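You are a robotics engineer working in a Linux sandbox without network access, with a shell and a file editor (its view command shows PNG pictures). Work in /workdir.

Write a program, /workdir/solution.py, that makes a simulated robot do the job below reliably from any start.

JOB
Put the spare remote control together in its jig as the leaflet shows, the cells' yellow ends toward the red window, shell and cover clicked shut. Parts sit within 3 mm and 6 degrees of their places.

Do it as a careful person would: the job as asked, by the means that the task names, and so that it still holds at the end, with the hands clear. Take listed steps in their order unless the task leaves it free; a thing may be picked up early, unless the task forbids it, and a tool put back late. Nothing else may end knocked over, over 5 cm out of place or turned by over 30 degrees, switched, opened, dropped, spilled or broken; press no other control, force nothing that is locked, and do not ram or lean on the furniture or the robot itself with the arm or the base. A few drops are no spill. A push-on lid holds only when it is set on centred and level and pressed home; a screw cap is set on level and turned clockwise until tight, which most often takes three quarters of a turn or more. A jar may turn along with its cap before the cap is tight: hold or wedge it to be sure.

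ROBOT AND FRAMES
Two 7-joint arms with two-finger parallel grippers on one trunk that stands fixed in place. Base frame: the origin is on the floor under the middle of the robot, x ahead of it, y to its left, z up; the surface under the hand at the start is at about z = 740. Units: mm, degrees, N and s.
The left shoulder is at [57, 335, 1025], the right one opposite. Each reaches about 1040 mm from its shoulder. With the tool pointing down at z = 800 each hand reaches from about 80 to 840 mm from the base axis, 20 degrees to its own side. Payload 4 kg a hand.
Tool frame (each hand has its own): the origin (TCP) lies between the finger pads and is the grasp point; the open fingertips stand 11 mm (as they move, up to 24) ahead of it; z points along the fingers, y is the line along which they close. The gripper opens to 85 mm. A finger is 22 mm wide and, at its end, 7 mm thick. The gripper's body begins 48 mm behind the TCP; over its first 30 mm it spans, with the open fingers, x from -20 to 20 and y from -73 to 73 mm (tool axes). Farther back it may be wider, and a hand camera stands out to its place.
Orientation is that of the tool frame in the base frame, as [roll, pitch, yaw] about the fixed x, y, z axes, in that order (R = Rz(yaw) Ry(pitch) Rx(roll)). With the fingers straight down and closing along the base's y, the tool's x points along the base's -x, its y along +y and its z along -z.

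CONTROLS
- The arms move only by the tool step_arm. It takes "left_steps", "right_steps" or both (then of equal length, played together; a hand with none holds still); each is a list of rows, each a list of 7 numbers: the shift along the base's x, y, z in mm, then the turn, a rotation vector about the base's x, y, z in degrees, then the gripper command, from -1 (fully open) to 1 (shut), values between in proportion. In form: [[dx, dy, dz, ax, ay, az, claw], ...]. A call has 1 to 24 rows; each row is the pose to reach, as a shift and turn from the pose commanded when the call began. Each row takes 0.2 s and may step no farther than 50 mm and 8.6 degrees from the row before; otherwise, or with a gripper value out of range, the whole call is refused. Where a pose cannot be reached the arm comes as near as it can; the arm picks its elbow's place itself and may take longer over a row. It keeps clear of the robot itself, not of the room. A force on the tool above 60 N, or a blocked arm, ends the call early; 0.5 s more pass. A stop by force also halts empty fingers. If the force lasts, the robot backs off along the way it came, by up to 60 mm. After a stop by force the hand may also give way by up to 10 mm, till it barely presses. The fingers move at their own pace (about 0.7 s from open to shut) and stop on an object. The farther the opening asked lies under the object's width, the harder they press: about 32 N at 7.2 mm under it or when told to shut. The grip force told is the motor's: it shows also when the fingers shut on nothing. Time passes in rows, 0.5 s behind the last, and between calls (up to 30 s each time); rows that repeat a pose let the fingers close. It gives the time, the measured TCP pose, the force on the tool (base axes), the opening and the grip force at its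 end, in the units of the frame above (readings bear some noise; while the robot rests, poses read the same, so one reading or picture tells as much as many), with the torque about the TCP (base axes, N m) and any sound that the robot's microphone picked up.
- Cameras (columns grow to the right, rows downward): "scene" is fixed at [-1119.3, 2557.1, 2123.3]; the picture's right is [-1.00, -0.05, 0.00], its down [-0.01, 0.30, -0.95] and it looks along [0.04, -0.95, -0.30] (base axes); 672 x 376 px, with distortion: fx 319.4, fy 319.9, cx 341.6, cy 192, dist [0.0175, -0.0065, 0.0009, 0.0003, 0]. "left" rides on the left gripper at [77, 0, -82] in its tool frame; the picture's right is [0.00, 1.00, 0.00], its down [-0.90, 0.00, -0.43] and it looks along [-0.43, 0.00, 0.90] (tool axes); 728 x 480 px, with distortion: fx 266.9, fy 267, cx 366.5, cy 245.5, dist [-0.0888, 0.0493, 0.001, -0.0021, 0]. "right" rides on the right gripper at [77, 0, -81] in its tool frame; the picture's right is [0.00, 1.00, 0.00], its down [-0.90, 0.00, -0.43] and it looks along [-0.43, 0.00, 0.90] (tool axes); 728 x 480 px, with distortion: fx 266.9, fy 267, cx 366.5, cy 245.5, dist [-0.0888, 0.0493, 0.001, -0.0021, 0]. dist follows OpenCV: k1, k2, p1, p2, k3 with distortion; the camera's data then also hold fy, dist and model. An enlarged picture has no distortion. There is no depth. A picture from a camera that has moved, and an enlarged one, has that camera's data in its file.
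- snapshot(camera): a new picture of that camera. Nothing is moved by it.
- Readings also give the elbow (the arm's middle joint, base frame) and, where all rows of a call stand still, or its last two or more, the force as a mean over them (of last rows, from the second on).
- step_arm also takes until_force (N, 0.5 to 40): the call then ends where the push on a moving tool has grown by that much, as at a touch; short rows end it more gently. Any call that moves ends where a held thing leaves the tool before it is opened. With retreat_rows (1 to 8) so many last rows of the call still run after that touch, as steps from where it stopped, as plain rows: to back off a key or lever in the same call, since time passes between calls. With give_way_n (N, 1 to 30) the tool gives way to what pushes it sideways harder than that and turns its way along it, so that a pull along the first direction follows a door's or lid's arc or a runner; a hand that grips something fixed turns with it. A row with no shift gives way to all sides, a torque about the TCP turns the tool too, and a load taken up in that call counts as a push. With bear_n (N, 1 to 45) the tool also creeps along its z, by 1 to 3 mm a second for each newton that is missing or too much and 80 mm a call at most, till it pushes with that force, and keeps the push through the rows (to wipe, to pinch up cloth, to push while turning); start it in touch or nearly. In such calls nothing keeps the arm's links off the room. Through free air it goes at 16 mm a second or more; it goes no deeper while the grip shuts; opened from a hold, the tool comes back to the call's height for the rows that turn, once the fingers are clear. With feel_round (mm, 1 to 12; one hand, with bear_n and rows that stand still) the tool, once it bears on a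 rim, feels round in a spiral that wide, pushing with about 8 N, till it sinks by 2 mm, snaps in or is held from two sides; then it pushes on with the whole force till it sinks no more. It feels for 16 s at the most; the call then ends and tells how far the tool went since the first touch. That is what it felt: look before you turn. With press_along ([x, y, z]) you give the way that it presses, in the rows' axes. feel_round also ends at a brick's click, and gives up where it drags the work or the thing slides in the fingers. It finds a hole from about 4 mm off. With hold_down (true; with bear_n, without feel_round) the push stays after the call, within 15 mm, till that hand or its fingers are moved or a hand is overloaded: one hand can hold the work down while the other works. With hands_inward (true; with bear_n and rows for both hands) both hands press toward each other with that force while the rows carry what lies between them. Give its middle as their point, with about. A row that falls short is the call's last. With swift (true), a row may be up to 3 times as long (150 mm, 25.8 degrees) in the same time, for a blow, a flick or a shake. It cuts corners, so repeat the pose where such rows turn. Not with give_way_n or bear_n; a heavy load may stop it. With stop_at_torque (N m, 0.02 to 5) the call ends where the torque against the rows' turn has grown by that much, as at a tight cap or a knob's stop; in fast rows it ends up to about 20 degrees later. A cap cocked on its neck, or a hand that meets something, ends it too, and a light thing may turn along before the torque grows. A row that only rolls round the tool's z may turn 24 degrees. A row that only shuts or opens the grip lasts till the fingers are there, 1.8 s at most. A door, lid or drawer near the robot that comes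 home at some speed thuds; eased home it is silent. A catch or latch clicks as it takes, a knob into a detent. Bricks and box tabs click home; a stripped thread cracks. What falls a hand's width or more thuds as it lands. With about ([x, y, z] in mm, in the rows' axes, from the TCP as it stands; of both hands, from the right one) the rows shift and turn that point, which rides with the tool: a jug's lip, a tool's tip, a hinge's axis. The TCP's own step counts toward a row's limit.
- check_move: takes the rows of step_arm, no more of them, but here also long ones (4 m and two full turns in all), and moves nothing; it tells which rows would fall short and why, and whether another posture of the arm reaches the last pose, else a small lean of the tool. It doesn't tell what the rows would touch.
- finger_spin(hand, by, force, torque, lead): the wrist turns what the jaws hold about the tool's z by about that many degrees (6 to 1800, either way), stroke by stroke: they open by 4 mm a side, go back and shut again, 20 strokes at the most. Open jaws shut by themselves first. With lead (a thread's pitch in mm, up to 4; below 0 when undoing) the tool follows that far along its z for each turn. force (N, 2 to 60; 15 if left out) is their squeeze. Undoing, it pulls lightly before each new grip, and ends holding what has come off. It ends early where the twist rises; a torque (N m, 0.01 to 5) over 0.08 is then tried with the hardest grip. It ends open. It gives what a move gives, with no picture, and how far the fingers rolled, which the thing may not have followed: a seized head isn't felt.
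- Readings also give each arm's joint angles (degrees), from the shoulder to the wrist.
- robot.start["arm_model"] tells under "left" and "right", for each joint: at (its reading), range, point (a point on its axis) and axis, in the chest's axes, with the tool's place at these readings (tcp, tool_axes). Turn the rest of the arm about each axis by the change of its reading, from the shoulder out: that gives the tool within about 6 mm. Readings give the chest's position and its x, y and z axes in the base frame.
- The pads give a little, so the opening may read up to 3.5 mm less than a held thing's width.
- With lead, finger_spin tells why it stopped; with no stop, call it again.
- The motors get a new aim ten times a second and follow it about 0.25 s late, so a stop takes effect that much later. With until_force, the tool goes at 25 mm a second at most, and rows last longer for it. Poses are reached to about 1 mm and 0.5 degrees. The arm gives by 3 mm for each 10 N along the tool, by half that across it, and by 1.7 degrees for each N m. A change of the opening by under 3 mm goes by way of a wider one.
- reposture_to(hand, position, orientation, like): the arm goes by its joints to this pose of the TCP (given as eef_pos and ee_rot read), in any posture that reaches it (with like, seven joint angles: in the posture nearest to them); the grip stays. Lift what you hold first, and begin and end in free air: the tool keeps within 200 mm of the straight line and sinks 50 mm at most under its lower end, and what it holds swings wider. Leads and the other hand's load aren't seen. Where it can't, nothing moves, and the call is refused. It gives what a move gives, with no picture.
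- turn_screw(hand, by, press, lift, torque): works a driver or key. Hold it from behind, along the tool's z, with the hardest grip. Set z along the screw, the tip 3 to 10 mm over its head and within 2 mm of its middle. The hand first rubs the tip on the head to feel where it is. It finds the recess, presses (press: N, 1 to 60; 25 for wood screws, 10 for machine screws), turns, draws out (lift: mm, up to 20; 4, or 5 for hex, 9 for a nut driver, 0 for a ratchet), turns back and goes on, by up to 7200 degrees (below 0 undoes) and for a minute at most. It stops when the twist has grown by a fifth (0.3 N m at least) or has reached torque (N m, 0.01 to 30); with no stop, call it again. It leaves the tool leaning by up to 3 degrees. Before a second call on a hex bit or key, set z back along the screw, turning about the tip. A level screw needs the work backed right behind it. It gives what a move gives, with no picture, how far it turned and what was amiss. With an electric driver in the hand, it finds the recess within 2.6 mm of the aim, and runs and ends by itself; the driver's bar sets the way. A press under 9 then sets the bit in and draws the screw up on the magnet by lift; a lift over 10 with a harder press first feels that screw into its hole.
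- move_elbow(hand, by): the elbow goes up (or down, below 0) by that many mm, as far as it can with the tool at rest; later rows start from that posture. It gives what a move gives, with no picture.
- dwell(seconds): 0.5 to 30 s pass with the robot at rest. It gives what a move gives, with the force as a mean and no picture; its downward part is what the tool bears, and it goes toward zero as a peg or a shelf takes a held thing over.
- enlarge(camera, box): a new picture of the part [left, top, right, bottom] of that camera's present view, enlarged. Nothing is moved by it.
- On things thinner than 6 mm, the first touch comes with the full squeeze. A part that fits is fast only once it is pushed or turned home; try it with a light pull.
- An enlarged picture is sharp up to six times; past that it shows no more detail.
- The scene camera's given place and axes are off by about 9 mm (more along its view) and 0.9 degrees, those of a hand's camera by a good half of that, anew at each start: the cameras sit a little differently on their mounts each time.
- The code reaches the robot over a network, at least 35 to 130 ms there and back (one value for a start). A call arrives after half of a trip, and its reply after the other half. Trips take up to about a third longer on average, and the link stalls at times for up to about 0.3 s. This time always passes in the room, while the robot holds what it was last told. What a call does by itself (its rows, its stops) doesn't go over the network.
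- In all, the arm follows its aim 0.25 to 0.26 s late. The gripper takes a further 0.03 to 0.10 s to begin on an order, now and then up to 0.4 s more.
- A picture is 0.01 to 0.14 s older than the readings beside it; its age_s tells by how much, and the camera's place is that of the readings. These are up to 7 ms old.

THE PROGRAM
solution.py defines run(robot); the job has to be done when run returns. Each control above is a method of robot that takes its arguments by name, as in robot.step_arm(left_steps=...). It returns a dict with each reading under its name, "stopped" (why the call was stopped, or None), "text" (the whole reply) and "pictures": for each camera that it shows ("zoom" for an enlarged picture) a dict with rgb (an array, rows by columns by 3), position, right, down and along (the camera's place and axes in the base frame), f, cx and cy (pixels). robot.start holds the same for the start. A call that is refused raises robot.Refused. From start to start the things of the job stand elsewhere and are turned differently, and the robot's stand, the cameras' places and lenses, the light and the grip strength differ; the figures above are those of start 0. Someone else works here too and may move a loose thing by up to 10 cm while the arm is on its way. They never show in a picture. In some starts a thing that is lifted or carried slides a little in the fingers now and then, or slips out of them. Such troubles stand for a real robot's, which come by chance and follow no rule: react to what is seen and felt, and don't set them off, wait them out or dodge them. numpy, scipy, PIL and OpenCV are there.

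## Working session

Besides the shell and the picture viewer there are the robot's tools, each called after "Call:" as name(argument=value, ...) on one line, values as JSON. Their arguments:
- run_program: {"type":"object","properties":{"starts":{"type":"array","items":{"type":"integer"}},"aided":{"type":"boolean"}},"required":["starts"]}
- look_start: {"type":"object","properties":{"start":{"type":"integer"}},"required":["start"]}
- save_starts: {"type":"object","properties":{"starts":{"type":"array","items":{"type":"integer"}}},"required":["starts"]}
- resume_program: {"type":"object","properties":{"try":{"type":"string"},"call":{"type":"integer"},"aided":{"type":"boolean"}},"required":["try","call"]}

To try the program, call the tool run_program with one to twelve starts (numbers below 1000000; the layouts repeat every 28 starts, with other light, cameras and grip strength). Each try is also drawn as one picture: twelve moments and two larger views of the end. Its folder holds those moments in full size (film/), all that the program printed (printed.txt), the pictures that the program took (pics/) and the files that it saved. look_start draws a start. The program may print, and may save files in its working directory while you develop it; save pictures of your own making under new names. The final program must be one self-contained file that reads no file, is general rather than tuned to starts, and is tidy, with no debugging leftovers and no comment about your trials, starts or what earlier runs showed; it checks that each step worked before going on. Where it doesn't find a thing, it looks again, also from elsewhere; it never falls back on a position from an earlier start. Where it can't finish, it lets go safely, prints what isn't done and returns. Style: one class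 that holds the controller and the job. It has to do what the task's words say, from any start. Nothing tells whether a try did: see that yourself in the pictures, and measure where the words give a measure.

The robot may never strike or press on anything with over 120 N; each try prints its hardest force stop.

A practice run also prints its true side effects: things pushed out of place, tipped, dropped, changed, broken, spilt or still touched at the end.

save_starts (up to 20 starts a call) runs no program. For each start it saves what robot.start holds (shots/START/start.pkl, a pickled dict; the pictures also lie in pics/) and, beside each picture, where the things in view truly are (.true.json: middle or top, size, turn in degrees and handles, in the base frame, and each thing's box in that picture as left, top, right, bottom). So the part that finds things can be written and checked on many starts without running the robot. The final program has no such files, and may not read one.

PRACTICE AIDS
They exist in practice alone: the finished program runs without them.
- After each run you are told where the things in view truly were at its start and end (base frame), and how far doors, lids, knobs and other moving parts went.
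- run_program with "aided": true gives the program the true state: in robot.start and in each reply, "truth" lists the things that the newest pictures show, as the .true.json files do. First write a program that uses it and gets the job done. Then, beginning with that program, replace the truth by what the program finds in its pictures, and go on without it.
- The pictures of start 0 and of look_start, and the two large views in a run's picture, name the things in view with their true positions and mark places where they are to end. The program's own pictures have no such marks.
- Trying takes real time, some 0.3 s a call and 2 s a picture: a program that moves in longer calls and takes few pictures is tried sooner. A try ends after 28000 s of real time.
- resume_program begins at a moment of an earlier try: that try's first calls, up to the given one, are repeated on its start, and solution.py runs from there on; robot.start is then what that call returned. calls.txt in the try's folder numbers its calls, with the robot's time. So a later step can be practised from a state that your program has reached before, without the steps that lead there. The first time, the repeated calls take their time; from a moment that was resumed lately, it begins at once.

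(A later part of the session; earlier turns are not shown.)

```bash
cd /workdir; cat src/d_see.py
```

```text
    # ------------------------------------------------------------------ seeing

    def shoot(self, hand, points=None, box=(0, 0, 1, 1)):
        """An enlarged picture from a hand's camera that takes in these points, or this share of its view."""
        lens, tool = self.lens[hand], self.tool(hand)
        size = np.array(lens["rgb"].shape[1::-1], float)
        box = np.tile(size, 2) * box
        if points is not None:
            local = apply(inv(tool @ self.mount[hand]), points)
            rays = local[:, :2] / np.maximum(local[:, 2:], 20)
            pixels = np.clip(rays * lens["f"] + (lens["cx"], lens["cy"]), 0, size)
            half = size * np.clip((np.ptp(pixels, axis=0) / size).max(), 1 / 6, 0.8) / 2
            middle = np.clip((pixels.min(0) + pixels.max(0)) / 2, half, size - half)
            box = np.r_[middle - half, middle + half]
        zoom = self.robot.enlarge(camera=hand, box=box.tolist())["pictures"]["zoom"]
        image = cv2.GaussianBlur(zoom["rgb"].astype(np.float32), (0, 0), 0.8) * self.balance[hand]
        return SimpleNamespace(hand=hand, tool=tool, gap=self.gap(hand), image=image, maps={},
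                               f=zoom["f"], centre=np.array([zoom["cx"], zoom["cy"]]))

    @staticmethod
    def white_balance(image):
        """Gains for red, green and blue that give the mats their true colour."""
        red, green, blue = image.reshape(-1, 3).T + 2.0
        mat = (blue > 1.8 * red) & (blue > 60) & (blue < 240)
        if mat.sum() < 500:
            return np.ones(3, np.float32)
        return np.float32([0.59 * np.median(green[mat] / red[mat]), 1, 1.39 * np.median(green[mat] / blue[mat])])

    def camera(self, picture):
        return picture.tool @ self.mount[picture.hand]

    def project(self, picture, points, camera=None):
        local = apply(inv(self.camera(picture) if camera is None else camera), points)
        return local[..., :2] / np.maximum(local[..., 2:], 5) * picture.f + picture.centre

    def unproject(self, picture, pixels, height):
        camera = self.camera(picture)
        rays = np.c_[(pixels - picture.centre) / picture.f, np.ones(len(pixels))] @ camera[:3, :3].T
        return camera[:3, 3] + rays * (height - camera[2, 3]) / np.minimum(rays[:, 2:], -0.05)

    def covered(self, picture, pose, boxes, margin=0.0):
        """The part of a picture that these boxes cover."""
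        mask = np.zeros(picture.image.shape[:2], np.uint8)
        for corners in corners_of(np.array(boxes) + np.tile((-margin, margin), 3)):
            pixels = self.project(picture, apply(pose, corners))
            cv2.fillConvexPoly(mask, cv2.convexHull(np.clip(pixels, -2e4, 2e4).astype(np.int32)), 1)
        return mask > 0

    def finger_boxes(self, gap):
        inner, tip = gap / 2, self.tip(gap)
        return np.array(both_boxes([(-11, 11, inner, inner + 7, tip - 37.5, tip),
                                    (-8, 8, inner, inner + 13, tip - 45, tip - 8),
                                    (-20, 20, min(inner, 10), inner + 31, -75, tip - 40)]))

    def colour(self, picture, name):
        """A map of how far each pixel has this colour."""
        if name not in picture.maps:
            logs = np.log(picture.image + 2)
            warmth, pink = logs[..., 0] - logs[..., 2], logs[..., 0] + logs[..., 2] - 2 * logs[..., 1]
            if name == "open":
                shade = ~self.covered(picture, picture.tool, self.finger_boxes(picture.gap), 2.5)
                shade[[0, -1]] = shade[:, [0, -1]] = False
            elif name == "light":
                shade = logs.mean(2)
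            elif name == "odd":
                shade = self.oddness(picture, np.dstack([warmth, pink, logs.mean(2)]))
            else:
                low, high, least, most = COLOURS[name]
                inside = np.min([warmth - low, high - warmth, pink - least, most - pink], axis=0)
                shade = np.clip(0.5 + inside / 0.12, 0, 1)
            picture.maps[name] = shade.astype(np.float32)
        return picture.maps[name]

    def oddness(self, picture, shades):
        """How far each pixel differs from the wood or the mat round it."""
        scale = min(1, (self.camera(picture)[2, 3] - self.table) / picture.f)
        small = cv2.resize(shades, None, fx=scale, fy=scale, interpolation=cv2.INTER_AREA)
        usual = cv2.medianBlur(np.clip((small + (2, 2, -1.5)) * 60, 0, 255).astype(np.uint8), 19)
        usual = cv2.resize(usual / 60 - (2, 2, -1.5), shades.shape[1::-1])
        odd = norm((shades - usual) * (1, 1.5, 1), axis=2)
        return np.clip(odd / 0.2 - 0.5, 0, 1) * (1 - self.colour(picture, "blue"))

    def facing(self, model, pose, eye):
        """The turn that makes a round thing's model face the eye."""
        _, y, z = apply(inv(pose), eye)
        return frame(roll=np.degrees(np.arctan2(-y, z)) if model.round else 0)

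    def agreement(self, model, poses, pictures, blanks, close=False):
        """How well the colours in these pictures agree with each pose of a thing; about 1 at best.

        Close poses are much alike, so that it is known which of the thing's surroundings it covers.
        """
        score, contrast = np.zeros(len(poses)), np.zeros(len(poses))
        for colour, weight, points in model.patches:
            total, count = np.zeros(len(poses)), np.zeros(len(poses))
            for picture, blank in zip(pictures, blanks):
                eye, local = self.camera(picture)[:3, 3], points
                if close:
                    local = apply(self.facing(model, poses[0], eye), points)
                    if weight < 0 and len(points) > 40 and not model.round:
                        local = local[~crossed(model.boxes, local, apply(inv(poses[0]), eye), 0.5, True)]
                places = local @ poses[:, :3, :3].transpose(0, 2, 1) + poses[:, None, :3, 3]
                limit = np.array(blank.shape[::-1]) - 1
                x, y = np.clip(self.project(picture, places) + 0.5, 0, limit).astype(int).transpose(2, 0, 1)
                seen = self.colour(picture, "open")[y, x] * ~(blank[y, x] & model.level)
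                total += (self.colour(picture, colour)[y, x] * seen * (~blank[y, x] | (colour == "light"))).sum(1)
                count += seen.sum(1)
            if colour == "light":
                contrast += weight * total / np.where(count > 0, count, np.nan)
            else:
                missing = np.maximum(0, (0.8 if weight > 0 else 0.2) * len(points) - count)
                score += weight * (total + missing * (weight < 0)) / (count + missing)
        return score + 0.3 * np.tanh(np.nan_to_num(contrast))

    def polish(self, model, pose, pictures, blanks, rise=0.0):
        """Improves a rough pose by trying out ever smaller changes."""
        random = np.random.default_rng(0)
        reach = 1 / norm(model.high - model.low)
        sizes = np.array([4, 4, 4, 3, 4, 3 + 250 * reach]) * (1, 1, *[not model.level] * 3, 1)
        sizes[2:5] *= 1 if len(pictures) > 1 else 0.3
        sizes[2:4] = sizes[2] + rise, sizes[3] * (not model.round)
        for _ in range(10):
            steps = random.normal(size=(120, 6)) * sizes
            steps[0] = 0
            poses = np.array([pose @ twist(step) for step in steps])
            scores = self.agreement(model, poses, pictures, blanks, True)
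            lean = np.degrees(np.arccos(np.minimum(poses[:, 2, 2], 1)))
            best = np.argsort(1e-4 * lean ** 2 - scores)[:12]
            pose = pose @ twist(steps[best].mean(0))
            sizes = 0.5 * sizes + 0.5 * np.sqrt((steps[best] ** 2).mean(0))
        return self.agreement(model, pose[None], pictures, blanks, True)[0], pose

    def guesses(self, model, picture, blank, near, radius):
        """Level poses of a thing that agree with the colours in one picture, with their scores."""
        colour, _, points = model.patches[0]
        size = norm(model.high - model.low)
        anchor = points[norm(points - points.mean(0), axis=1).argmin()]
        rows, columns = np.nonzero(self.colour(picture, colour) * self.colour(picture, "open") * ~blank > 0.5)
        seeds = self.unproject(picture, np.c_[columns, rows], self.table + model.base + anchor[2])
        seeds = seeds[(norm(seeds - self.camera(picture)[:3, 3], axis=1) < 520)
                      & (seeds[:, 1] > self.bench[0]) & (seeds[:, 1] < self.bench[1] - 25)
                      & (norm(seeds[:, :2] - near[:2], axis=1) < radius + norm(anchor))]
        seeds = seeds[np.unique(np.round(seeds[:, :2] / min(2 + size / 35, 7)) @ (1, 1e4), return_index=True)[1]]
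        if not len(seeds):
            return []
        turns = np.array([frame(yaw=yaw) @ frame(-anchor) for yaw in np.arange(0, 360, np.clip(900 / size, 3, 12))])
        poses = np.tile(turns, (len(seeds), 1, 1))
        poses[:, :3, 3] += np.repeat(seeds, len(turns), axis=0)
        sparse = SimpleNamespace(level=model.level, patches=[(c, w, p[::7] if len(p) > 20 else p) for c, w, p in model.patches])
        poses = poses[np.argsort(-self.agreement(sparse, poses, [picture], [blank]))[:1500]]
        scores = self.agreement(model, poses, [picture], [blank])
        return [(scores[best], poses[best]) for best in np.argsort(-scores)[:400] if scores[best] > 0.2]

    def search(self, name, pictures, others, near=np.zeros(3), radius=np.inf, count=3):
        """The likeliest places of a thing in these pictures, the best first. Other things are blanked out."""
        model, blanks, guesses = MODELS[name], [], []
        others = {other: pose for other, pose in others.items() if "mat" in name or "mat" not in other}
        for picture in pictures:
            blanks.append(np.zeros(picture.image.shape[:2], bool))
            for other, pose in others.items():
                blanks[-1] |= self.covered(picture, pose, MODELS[other].boxes, 1.5)
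            guesses += self.guesses(model, picture, blanks[-1], near, radius)
        if not guesses:
            return []
        scores, poses = map(np.array, zip(*guesses))
        chosen, finds = [], []
        apart = np.clip(norm(model.high - model.low) / 6, 15, 30)
        for pose in poses[np.argsort(-scores - self.agreement(model, poses, pictures, blanks))]:
            if len(chosen) < count and all(norm((pose - other)[:2, 3]) > apart for other in chosen):
                chosen.append(pose)
        covers = [(pose, MODELS[other].boxes) for other, pose in others.items()]
        for pose in chosen:
            pose = self.polish(model, pose, pictures, blanks)[1]
            fits = [self.measure(model, pose @ frame(yaw=turn), pictures, blanks, covers) for turn in model.turns]
            finds.append(max(fits, key=lambda find: find.score))
        return sorted(finds, key=lambda find: -find.score)

    def measure(self, model, pose, pictures, blanks, covers):
        """Brings a rough pose to fit the colours and then the edges, and scores it by both."""
        pose = self.polish(model, pose, pictures, blanks)[1]
        doubt = np.array([3.0, 3, *[0.03 if model.level else 3] * 3, 3])
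        doubt[3] *= 0.01 if model.round else 1
        find = self.fit(model, pose, pictures, doubt, covers=covers)
        find.colours = self.agreement(model, find.pose[None], pictures, blanks, True)[0]
        find.score = (find.colours + find.quality) / 2
        return find

    def edges_in_view(self, model, pose, picture, camera, covers):
        """The model's edge points that the picture shows, where they should be, and their directions there."""
        turn = self.facing(model, pose, camera[:3, 3])
        local, ways = apply(turn, model.points), model.ways @ turn[:3, :3].T
        points = apply(pose, local)
        pixels = self.project(picture, points, camera)
        seen = ((pixels > 4) & (pixels < np.array(picture.image.shape[1::-1]) - 5)).all(1)
        solids = [(picture.tool, self.finger_boxes(picture.gap), 1.0)] + [(p, b, -0.25) for p, b in covers]
        for place, boxes, margin in solids + [(pose, model.boxes, -0.25)] * (not model.round):
            seen &= ~crossed(boxes, apply(inv(place), points), apply(inv(place), camera[:3, 3]), margin)
        ways = self.project(picture, apply(pose, local + 0.1 * ways), camera) - pixels
        return local[seen], pixels[seen], ways[seen] / (norm(ways[seen], axis=1, keepdims=True) + 1e-9)

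    @staticmethod
    def find_edges(picture, pixels, ways, reach):
        """Seeks an edge across each direction. Gives the normals, the places found and their weights."""
        normals = ways[:, ::-1] * (1, -1)
        steps = np.arange(-int(2 * reach) - 4, int(2 * reach) + 5) / 2
        lines = (pixels[:, None] + steps[:, None] * normals[:, None]).astype(np.float32)
        shades = np.mean([cv2.remap(picture.image, lines + (aside * ways[:, None]).astype(np.float32), None,
                                    cv2.INTER_LINEAR, borderMode=cv2.BORDER_REPLICATE) for aside in (-2, 0, 2)], 0)
        slope = norm(shades[:, 4:] - shades[:, :-4], axis=2) / (shades.mean((1, 2))[:, None] + 25)
        before, at, after, steps = slope[:, :-2], slope[:, 1:-1], slope[:, 2:], steps[3:-3]
        merit = ((at > before) & (at >= after)) * np.minimum(at, 0.35) * np.exp(-(steps / reach) ** 2)
        best = np.arange(len(pixels)), merit.argmax(1)
        offset = steps[best[1]] + (before - after)[best] / (4 * np.minimum((before - 2 * at + after)[best], -1e-9))
        weights = np.clip((at[best] - 0.03) / 0.12, 0, 1) * (merit[best] > 0)
        return normals, pixels + normals * np.where(weights > 0, offset, 0)[:, None], weights

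    def fit(self, model, pose, pictures, doubt=(5,) * 6, mount_doubt=(1e-4,) * 6, covers=(),
            reaches=(10, 7, 5, 4, 3, 2.5, 2)):
        """Fits a thing's edges to the pictures, and the camera's mount as far as that is in doubt."""
        change, stiffness = np.zeros(12), 1 / np.r_[doubt, mount_doubt] ** 2

        def misses(change):
            place, shift = pose @ twist(change[:6]), twist(change[6:])
            return np.concatenate([((self.project(picture, apply(place, local), self.camera(picture) @ shift)
                                     - found) * normals).sum(1) for picture, local, normals, found, _ in marks])

        for reach in reaches:
            marks = []
            for picture in pictures:
                camera = self.camera(picture) @ twist(change[6:])
                local, pixels, ways = self.edges_in_view(model, pose @ twist(change[:6]), picture, camera, covers)
                if len(local):
                    marks.append((picture, local, *self.find_edges(picture, pixels, ways, reach)))
            if not marks:
                return SimpleNamespace(pose=pose, mount=np.eye(4), quality=0.0)
            strength, miss, step = np.concatenate([mark[4] for mark in marks]), misses(change), np.zeros(12)
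            slopes = np.column_stack([(misses(change + 0.01 * unit) - miss) / 0.01 for unit in np.eye(12)])
            for _ in range(5):
                weighted = slopes.T * strength / (4 + (8 * (miss + slopes @ step) / reach) ** 2)
                step = -np.linalg.solve(weighted @ slopes + np.diag(stiffness), weighted @ miss + stiffness * change)
            change += step
        return SimpleNamespace(pose=pose @ twist(change[:6]), mount=twist(change[6:]),
                               quality=np.mean(strength * (abs(misses(change)) < 1.2)))
```

```bash
cd /workdir; cat src/e_look.py src/f_plan.py
```

```text
    # ------------------------------------------------------------------ looking about

    def note_bench(self, picture):
        """Notes how far to the right and to the left this picture shows the bench."""
        x, middle, _ = picture.tool[:3, 3]
        for y in np.arange(middle - 500, middle + 500, 5):
            pixels = self.project(picture, spread(x - 100, x + 150, y, y, self.table))
            column, row = np.clip(pixels, 0, np.array(picture.image.shape[1::-1]) - 1).astype(int).T
            if np.mean(self.colour(picture, "wood")[row, column] * self.colour(picture, "open")[row, column]) > 0.3:
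                self.bench = min(self.bench[0], y), max(self.bench[1], y)

    def sweep(self, hand, x, ys, yaw):
        """Pictures of the bench from above."""
        pictures = []
        for y in ys:
            place = (x, max(y, self.bench[0] + 150), self.table + 250)
            self.travel(hand, self.within_reach(hand, frame(place, yaw) @ DOWN))
            pictures.append(self.shoot(hand, box=(0.13, 0.03, 0.87, 0.77)))
            self.note_bench(pictures[-1])
        return pictures

    def obstacles(self, hand, *but):
        """Poses and boxes of what this hand has to keep clear of."""
        x, y, z = self.rest_pose(HANDS[hand == "left"])[:3, 3]
        room = np.array([(-2e3, 2e3, -2e3, 2e3, 0, self.table), (-2e3, 2e3, -2e3, self.bench[0], 0, 3e3),
                         (x - 300, x + 95, y - 95, y + 95, z - 25, 3e3)])
        return [(np.eye(4), room)] + [(pose, MODELS[name].boxes) for name, pose in self.things.items()
                                      if name not in but]

    @staticmethod
    def clearance(points, obstacles):
        """The least distance of these points from the obstacles, below zero if they enter one."""
        least = np.inf
        for pose, boxes in obstacles:
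            local = apply(inv(pose), points)
            if (np.maximum(boxes[:, 0::2].min(0) - local.max(0), local.min(0) - boxes[:, 1::2].max(0)) < least).all():
                beyond = np.maximum(boxes[:, 0::2] - local[:, None], local[:, None] - boxes[:, 1::2]).max(2)
                least = min(least, beyond.min())
        return least

    def hand_points(self, gap):
        """Points on the fingers, the gripper, its camera and the wrist."""
        boxes = [*self.finger_boxes(gap)[[2, 5]], (-45, 45, -45, 45, -300, -75), (45, 95, -25, 25, -120, -70)]
        return np.vstack([spread(*box, step=22) for box in boxes]
                         + [spread(*box, step=6) for box in self.finger_boxes(gap)[[0, 1, 3, 4]]])

    def views(self, hand, point, distance, sway=0.0):
        """Tool poses from which the camera can look at a point, leaning outward no more than is needed."""
        out, obstacles = heading(point - self.arm[hand].shoulder), self.obstacles(hand)
        body, poses = self.hand_points(85), []
        for lean in (0, 10, 20, 30, 40):
            for turn in range(0, 360, 20):
                pose = frame(yaw=out, pitch=-lean, roll=sway) @ frame(yaw=turn) @ DOWN
                pose[:3, 3] = point - apply(pose @ self.mount[hand], (0, 0, distance))
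                if self.reaches(hand, pose) and self.clearance(apply(pose, body), obstacles) > 12:
                    poses.append(pose)
            if len(poses) >= 12:
                break
        return poses

    def spread_views(self, hand, point, distance, count, given=(), sway=0.0):
        """So many views that differ most in direction from each other and from the given ones."""
        poses, chosen = self.views(hand, point, distance, sway), list(given)
        for _ in range(min(count, len(poses))):
            def merit(pose):
                rays = [(other @ self.mount[hand])[:3, 2] for other in (pose, *chosen)]
                apart = min([norm(rays[0] - ray) for ray in rays[1:]], default=0)
                return min(apart, 0.6) - 0.5 * max(0, rays[0][2] + 0.85) - abs(
                    self.posture(hand, pose)[0][6] - self.now[hand + "_joint angles"][6]) / 2000
            chosen.append(max(poses, key=merit))
        side = 1 if self.now[hand + "_joint angles"][6] < 0 else -1
        return sorted(chosen[len(given):], key=lambda pose: side * self.posture(hand, pose)[0][6])

    def surround(self, model, pose, margin):
        return apply(pose, model.corners + margin * np.sign(model.corners - model.middle))

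    def solve_mount(self, hand, pictures, rough):
        """Works out where a hand's camera really sits from its pictures of the jig, and where the jig is."""
        sights = []
        for picture in pictures:
            blank = np.zeros(picture.image.shape[:2], bool)
            pose = rough
            for rise in (10, 8, 4):
                pose = self.polish(JIG, pose, [picture], [blank], rise)[1]
            pose = self.fit(JIG, pose, [picture], (5, 5, 5, 1, 1, 3), reaches=(14, 10, 7, 5)).pose
            found = self.fit(JIG, pose, [picture], (3, 3, 3, 1, 1, 1))
            if found.quality > 0.6:
                sights.append((picture, self.project(picture, apply(found.pose, JIG.corners))))
        if len(sights) < 4:
            raise Setback("the jig is not clearly seen")

        def misses(change):
            corners, shift = apply(rough @ twist(change[:6]), JIG.corners), twist(change[6:])
            return np.concatenate([(self.project(picture, corners, self.camera(picture) @ shift) - pixels).ravel()
                                   for picture, pixels in sights] + [change[6:] / MOUNT_DOUBT, change[2:5] * 30])

        change = least_squares(misses, np.zeros(12), loss="cauchy", f_scale=3).x
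        self.mount[hand] = self.mount[hand] @ twist(change[6:])
        found = self.fit(JIG, rough @ twist(change[:6]), pictures, (2, 2, 0.01, 0.01, 0.01, 1), MOUNT_DOUBT,
                         reaches=(5, 4, 3, 2, 2, 2))
        self.mount[hand] = self.mount[hand] @ found.mount
        return found

    def refit(self, name, pictures, pose, doubt):
        covers = [(place, MODELS[other].boxes) for other, place in self.things.items() if other != name]
        return self.fit(MODELS[name], pose, pictures, np.full(6, doubt), covers=covers)

    def close_ups(self, name, pose, hand=None, count=3, distance=160, margin=16):
        """Pictures of a place from several sides."""
        model = MODELS[name]
        middle = apply(pose, model.middle)
        hand = hand or min(HANDS, key=lambda hand: norm(middle - self.arm[hand].shoulder) - 60 * (hand == self.active))
        self.use(hand)
        self.set_gap(hand, 85, wait=0)
        pictures = []
        for view in self.spread_views(hand, middle, distance, count):
            self.travel(hand, view)
            pictures.append(self.shoot(hand, self.surround(model, pose, margin)))
        return pictures

    def calibrate(self, hand):
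        """Looks at the jig from all round."""
        jig, pictures, views = self.things["jig"], [], []
        self.use(hand)
        for x, distance, count in ((0, 180, 3), (-80, 200, 1), (80, 200, 1), (0, 290, 1)):
            for view in self.spread_views(hand, apply(jig, (x, 0, 15)), distance, count, views):
                self.travel(hand, view)
                views.append(view)
                pictures.append(self.shoot(hand, self.surround(JIG, jig, 18)))
        return pictures

    # ------------------------------------------------------------------ planning

    def seat(self, name):
        """Where a part belongs, going by where its host was last measured."""
        host = PARTS[name].host
        place = self.things[host]
        height = self.table if host == "jig" else self.seat(host)[2, 3]
        return frame((*place[:2, 3], height), heading(place[:3, 0])) @ PARTS[name].seat

    def holds(self, name, grips):
        """The ways to hold a part, each with a cost: its grip and the tool's pose in the part's frame."""
        holds = []
        for grip in grips:
            for turn, lean, slide in product((0, 180), range(-40, 41, 5), PARTS[name].slides):
                pose = frame(yaw=grip.turn + turn) @ DOWN @ frame(pitch=lean)
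                tip = self.tip(grip.width)
                pose[:3, 3] = (grip.at + apply(frame(yaw=grip.turn), (slide, 0, 0))
                               - apply(pose, (-7 * np.tanh(5 * pose[2, 0]), 0, tip - 3)))
                pose[2, 3] += grip.at[2] - apply(pose, [(-11, 0, tip), (11, 0, tip)])[:, 2].min()
                cost = (lean / 12) ** 2 + abs(slide) / 10 + grip.cost
                holds.append(SimpleNamespace(cost=cost, width=grip.width, pose=pose))
        return sorted(holds, key=lambda hold: hold.cost)

    def opening_for(self, name, hand, hold, pose):
        """The widest useful opening with which the hand can come down round a part, if there is one."""
        tool, obstacles = pose @ hold.pose, self.obstacles(hand, name)
        if self.reaches(hand, tool, tool @ frame((0, 0, -35)), raised(tool, 35)):
            shut = self.clearance(apply(tool, self.hand_points(hold.width)), obstacles)
            for extra in (16, 10, 6) if shut > 0.2 else ():
                body = self.hand_points(hold.width + extra)
                way = np.vstack([apply(tool @ frame((0, 0, -back)), body) for back in (0, 15, 30)])
                if (self.clearance(way, obstacles) > min(1.5, shut - 0.1)
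                        and self.clearance(way, [(pose, MODELS[name].boxes)]) > 0.5):
                    return hold.width + extra
        return None

    def plan_move(self, name, start, goals, grips, limit=np.inf):
        """The hand and the hold that take a part from one pose to one of the others, if any do."""
        options = [(hold.cost + norm(start[:3, 3] - self.arm[hand].shoulder) / 300, hand, hold, goal)
                   for hold in self.holds(name, grips) if hold.cost < limit for hand in HANDS for goal in goals]
        openings = {}
        for _, hand, hold, goal in sorted(options, key=lambda option: option[0]):
            if self.reaches(hand, goal @ hold.pose, raised(goal @ hold.pose, 35)):
                if (hand, id(hold)) not in openings:
                    openings[hand, id(hold)] = self.opening_for(name, hand, hold, start)
                if openings[hand, id(hold)]:
                    return SimpleNamespace(hand=hand, hold=hold, opening=openings[hand, id(hold)], goal=goal)
        return None

    def free_spot(self, radius, *but):
        """A bare place on the bench that both hands reach with ease."""
        obstacles = self.obstacles("left", *but)[1:]
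        disc = spread(-radius, radius, -radius, radius, 3, step=10)
        disc = disc[norm(disc, axis=1) < radius + 1]
        spots = spread(360, 600, -300, 300, self.table, step=20)
        for spot in sorted(spots, key=lambda spot: norm(spot[:2] - (490, self.things["jig"][1, 3] / 2))):
            if self.clearance(spot + disc, obstacles) > 10:
                return spot
        raise Setback("there is no free place on the bench")

    def plan(self, name):
        """The next move of a part: to its place if a good hold allows that, or else to a spot in between."""
        part, model, start = PARTS[name], MODELS[name], self.things[name]
        seats = [self.seat(name) @ frame(yaw=turn) for turn in part.turns]
        direct = self.plan_move(name, start, seats, part.grips)
        if direct and direct.hold.cost < 4:
            return direct
        spot = self.free_spot(norm((model.high - model.low)[:2]) / 2 + 25, name) - model.low[2] * UP
        stops = [frame(spot, yaw) for yaw in range(0, 360, 30)]
        onward = [self.plan_move(name, stop, seats, part.grips) for stop in stops]
        least = min([move.hold.cost for move in onward if move], default=np.inf)
        if direct and direct.hold.cost < least + 2:
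            return direct
        stops = [stop for stop, move in zip(stops, onward) if move and move.hold.cost < least + 0.3]
        stops.sort(key=lambda stop: -stop[:3, 0] @ start[:3, 0])
        move = self.plan_move(name, start, stops, part.grips + part.spare) or direct
        if not move:
            raise Setback(f"no hand can take the {name}")
        return move
```

```bash
cd /workdir; cat src/g_handle.py src/dev0.py src/dev3.py src/dev4.py
```

```text
    # ------------------------------------------------------------------ handling

    def settle(self, hand, goal, point=None):
        """Lets the arm come to rest at a pose. A slight turn brings a point of the tool closer still."""
        self.step(hand, [goal] * 3)
        for _ in range(0 if point is None else 3):
            lever = self.tool(hand)[:3, :3] @ point
            miss = (apply(goal, point) - apply(self.tool(hand), point)) * (1, 1, 0)
            if abs(miss).max() < 0.25:
                break
            turn = np.degrees(np.cross(lever, miss)) / (lever @ lever) + untwist(self.aim[hand] @ inv(goal))[3:]
            trimmed = twist(np.r_[0, 0, 0, np.clip(turn, -1.5, 1.5)]) @ goal
            trimmed[:3, 3] = goal[:3, 3]
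            self.step(hand, [trimmed] * 2)

    def lower(self, hand, goal, force, stride=4.0):
        """Moves to a pose, gently. Tells whether a touch ended the move."""
        return self.glide(hand, goal, stride=stride, until_force=force)

    def pick(self, name, move):
        hand, model, pose = move.hand, MODELS[name], self.things[name]
        tool = pose @ move.hold.pose
        self.use(hand)
        self.set_gap(hand, move.opening, wait=0)
        self.travel(hand, tool @ frame((0, 0, -35)))
        check = self.refit(name, [self.shoot(hand, self.surround(model, pose, 8))], pose, 1.0)
        self.note('hover', name, untwist(inv(pose) @ check.pose), check.quality)
        if check.quality < 0.35 or abs(apply(check.pose, model.corners) - apply(pose, model.corners)).max() > 3:
            raise Setback(f"the {name} is not where it was")
        if not self.lower(hand, tool, 6):
            self.settle(hand, tool)
        if norm((self.tool(hand) - tool)[:3, 3]) > 2:
            raise Setback(f"the fingers met something over the {name}")
        self.set_gap(hand, move.hold.width - PARTS[name].squeeze, wait=5)
        self.note('grip', name, untwist(inv(tool) @ self.tool(hand)), self.gap(hand))
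        self.held = SimpleNamespace(name=name, hand=hand, pose=inv(self.tool(hand)) @ pose, gap=self.gap(hand))
        del self.things[name]
        self.glide(hand, raised(self.aim[hand], 35), stride=10)
        self.weigh_up(hand)

    def weigh_up(self, hand):
        """Measures how the part sits in the fingers."""
        name, tool = self.held.name, self.tool(hand)
        pose, model = tool @ self.held.pose, MODELS[name]
        picture = self.shoot(hand, self.surround(model, pose, 8))
        self.keep('held_' + name, [picture], pose)
        closing = abs(self.held.pose[1, :3])
        find = self.fit(model, pose, [picture], np.r_[2 - 1.5 * closing, 1 + 3 * closing], reaches=(20, 14, 10, 7, 5, 4, 3))
        self.note('held', name, untwist(inv(pose) @ find.pose), find.quality, self.gap(hand))
        if find.quality > 0.35:
            self.held.pose = inv(tool) @ find.pose

    def place(self, move, depth, drop):
        hand, name = move.hand, self.held.name
        self.travel(hand, raised(move.goal, depth + 12) @ inv(self.held.pose))
        self.weigh_up(hand)
        foot = apply(self.held.pose, (0, 0, MODELS[name].low[2])) if name in ('window', 'spring', 'first cell', 'second cell', 'keypad') else None
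        def at(height, x=0, y=0):
            return raised(move.goal @ frame((x, y, 0)), height) @ inv(self.held.pose)
        def off():
            return untwist(inv(move.goal) @ self.tool(hand) @ self.held.pose)
        for x, y in ((0, 0), (1, 0), (-1, 0), (0, 1), (0, -1), (2, 0), (-2, 0)):
            x += 1.5 * (name == 'spring')
            self.glide(hand, at(depth + 2, x, y), stride=5)
            self.settle(hand, at(depth + 2, x, y), foot if name != 'keypad' else None)
            before = off()
            touched = self.lower(hand, raised(self.aim[hand], (drop or -2) - depth - 2), 4, stride=1.5)
            self.note('down', name, (x, y), before[:3], touched, off(), self.now[hand + '_force'])
            if off()[2] < drop + 2.5:
                break
        if name == 'spring':
            self.lower(hand, at(max(drop, off()[2] + 0.3), -1), 3, stride=0.5)
            self.note('aside', off(), self.now[hand + '_force'])
        elif drop:
            self.settle(hand, at(max(drop, off()[2] + 0.3), x, y), foot)
            self.note('trim', off(), self.now[hand + '_force'])
        self.let_go(hand, move.hold.width)
        self.things[name] = move.goal

    def let_go(self, hand, width):
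        self.set_gap(hand, width + 6, wait=4)
        self.held = None
        self.glide(hand, raised(self.aim[hand], 35), stride=10)

    def press(self, name, point, force):
        """Presses on a point of a part with shut fingers. Gives how far above its place it then is."""
        seat = self.seat(name)
        options = [(abs(lean) / 5 + (hand != self.active) + abs(self.posture(hand, pose)[0][6] - self.now[hand + "_joint angles"][6]) / 200, hand, pose)
                   for hand in HANDS for turn in (0, 180) for lean in range(-20, 21, 5)
                   for pose in [seat @ frame(point, turn + 90 * (name == 'window')) @ DOWN @ frame(pitch=lean) @ frame((0, 0, -self.tip(0)))]
                   if self.reaches(hand, pose, raised(pose, 25))]
        _, hand, pose = min(options, key=lambda option: option[0])
        self.use(hand)
        self.set_gap(hand, 0, wait=0)
        self.travel(hand, raised(pose, 25))
        for push in (3, force) if force > 10 else (force,):
            self.lower(hand, raised(pose, -3 - push / 2), push, stride=2)
            self.note('press', name, push, apply(inv(seat), apply(self.tool(hand), [(-11, 0, self.tip(0)), (11, 0, self.tip(0))]))[:, 2].min() - point[2], self.now[hand + '_force'])
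        self.glide(hand, raised(pose, 25), stride=10)


import pickle, time
def dump(name, pics):
    pickle.dump([dict(vars(p), maps={}, image=cv2.imencode('.png',np.clip(p.image+.5,0,255).astype(np.uint8))[1]) for p in pics], open(name+'.pkl','wb'))
NAMES={'remote jig':'jig','rubber keypad':'keypad','green circuit board':'board','red window':'window','spring contact':'spring','battery cell':'first cell','battery cover':'cover'}
def truth(r,d):
    cells=[]
    for t in r.get('truth',[]):
        n=NAMES.get(t['name'],t['name'])
        if 'leaflet' in n: n='leaflet'
        if n=='first cell' and n in d and norm(np.subtract(d[n]['centre'],t['centre']))>8: n='second cell'
        d[n]=t
    return d
def tpose(n,t):
    m=MODELS[n]; return frame(t['centre'],t['yaw'])@frame(-m.middle)
class Tap:
    def __init__(s,r): s.r=r; s.start=r.start; s.T=truth(r.start,{}); s.Refused=r.Refused; s.f=open('log.txt','w'); s.n=0; s.c=None
    def note(s,*a): print(*a,file=s.f,flush=True)
    def __getattr__(s,n):
        def f(**k):
            o=getattr(s.r,n)(**k); truth(o,s.T); s.n+=1
            h=k.get('hand') or ('left' if 'left_steps' in k else 'right')
            if h+'_elbow' in o:
                r=lambda v,d=0:' '.join(f'{x:.{d}f}' for x in v)
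                s.note(s.n,'t%.0f'%o['time_s'],n[:4],h[0],len(k.get(h+'_steps',[])),'P',r(o[h+'_eef_pos'],1),'R',r(o[h+'_ee_rot'],1),'g %.1f'%o[h+'_finger_gap'],'F',r(o[h+'_force']),'J',r(o[h+'_joint angles']),'E',r(o[h+'_elbow']),{a:b for a,b in k.items() if 'steps' not in a and a not in('hand','position','orientation','like')} or '',(o['stopped'] or '')[:70],*[l for l in o['text'].split('\n') if any(w in l.lower() for w in('sound','click','thud','felt','heard','snap','slid'))])
            else: s.note(s.n,n)
            return o
        return f
def fmt(a):
    if isinstance(a,(np.ndarray,list,tuple)): return '['+' '.join(fmt(x) for x in a)+']'
    return '%.2f'%a if isinstance(a,np.float32) else '%.1f'%a if isinstance(a,float) else str(a)
def _note(self,*a):
    line=' '.join(map(fmt,a))
    if hasattr(self.robot,'note'):
        self.robot.note('##',line); print(self.robot.n,line,file=open('notes.txt','a'))
def _keep(self,name,pics,*more):
    if hasattr(self.robot,'note'):
        name='%04d_%s'%(self.robot.n,name.replace(' ','_')); dump(name,pics)
        pickle.dump(dict(more=more,things=self.things,mount=self.mount,table=self.table,bench=self.bench,T=self.robot.T,held=self.held,claw=self.claw,active=self.active),open(name+'.st','wb'))
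RemoteAssembly.note=_note; RemoteAssembly.keep=_keep
def terr(c,n,pose):
    T=c.robot.T; ks=[k for k in T if k==n or ('cell' in k and 'cell' in n)]
    if not ks: return None
    t=min((T[k] for k in ks),key=lambda t:norm(apply(pose,MODELS[n].middle)-t['centre']))
    return np.r_[apply(pose,MODELS[n].middle)-t['centre'],(heading(pose[:3,0])-t['yaw']+180)%360-180,t['tilt']]
def run(robot):
    robot=Tap(robot); c=RemoteAssembly(robot); pics=[]
    c.note_bench(c.shoot('right'))
    for h in ('right','left'): c.repose(h,c.rest_pose(h))
    pics+=c.sweep('left',650,(560,350,140),-90)
    pics+=c.sweep('right',650,(-460,-280,-100,60),-90)
    c.things={n:tpose(n,t) for n,t in robot.T.items() if n in MODELS}
    J=c.things['jig']; c.things['leaflet']=frame((J[0,3]+195,J[1,3],740),-90)
    c.keep('survey',pics)
    for h in ('right','left'):
        pics=c.calibrate(h); f=c.solve_mount(h,pics,J); c.keep('jig_'+h,pics); c.note('cal',h,f.quality,untwist(inv(J)@f.pose))
    c.things['jig']=f.pose
    for n,p in PARTS.items():
      try:
        for k in range(3):
            P=c.things[n]; pics=c.close_ups(n,P); others={a:b for a,b in c.things.items() if a!=n}
            c.keep('close_'+n,pics,P)
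            r=c.search(n,pics,others,apply(P,MODELS[n].middle),20,3)
            e=terr(c,n,r[0].pose) if r else None
            c.note('seen',n,*([r[0].colours,r[0].quality,e] if r else []))
            if not r or norm(e[:3])>4:
                c.things.update({a:tpose(a,t) for a,t in robot.T.items() if a==n}); continue
            c.things[n]=r[0].pose
            m=c.plan(n); seat=c.seat(n); final=norm((m.goal-seat)[:3,3])<1
            c.note('plan',n,m.hand,180-tilt_of(m.hold.pose),m.hold.width,m.opening,final)
            c.pick(n,m); c.place(m,p.depth if final else 0,p.drop if final else 0)
            if final: break
        for k in range(2):
            pics=c.close_ups(n,c.things[n],count=2); c.keep('set_'+n,pics,c.things[n]); f=c.refit(n,pics,c.things[n],2)
            c.note('set',n,untwist(inv(m.goal)@f.pose),f.quality,'truth',terr(c,n,m.goal))
            if k or not p.presses: break
            for q in p.presses: c.press(n,q,p.force)
        c.things[n]=f.pose if f.quality>0.4 else m.goal
      except (Setback,robot.Refused) as e:
        print(n,'FAILED',str(e)[:200]); break
    print(c.now['time_s'])
def run(robot):
    robot=Tap(robot); c=RemoteAssembly(robot); pics=[]
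    restore(c)
    for n,p in PARTS.items():
      try:
        for k in range(3):
            P=c.things[n]; pics=c.close_ups(n,P,count=2); others={a:b for a,b in c.things.items() if a!=n}
            c.keep('close_'+n,pics,P)
            r=c.search(n,pics,others,apply(P,MODELS[n].middle),20,3)
            e=terr(c,n,r[0].pose) if r else None
            c.note('seen',n,*([r[0].colours,r[0].quality,e] if r else []))
            if not r or norm(e[:3])>4:
                c.things.update({a:tpose(a,t) for a,t in robot.T.items() if a==n}); continue
            c.things[n]=r[0].pose
            m=c.plan(n); seat=c.seat(n); final=norm((m.goal-seat)[:3,3])<1
            c.note('plan',n,m.hand,180-tilt_of(m.hold.pose),m.hold.width,m.opening,final)
            c.pick(n,m); c.place(m,p.depth if final else 0,p.drop if final else 0)
            if final: break
        for k in range(2):
            pics=c.close_ups(n,c.things[n],count=2); c.keep('set_'+n,pics,c.things[n]); f=c.refit(n,pics,c.things[n],2)
            c.note('set',n,untwist(inv(m.goal)@f.pose),f.quality,'truth',terr(c,n,m.goal))
            if k or not p.presses: break
            for q in p.presses: c.press(n,q,p.force)
        c.things[n]=f.pose if f.quality>0.4 else m.goal
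      except (Setback,robot.Refused) as e:
        print(n,'FAILED',str(e)[:200]); break
    print(c.now['time_s'])
```

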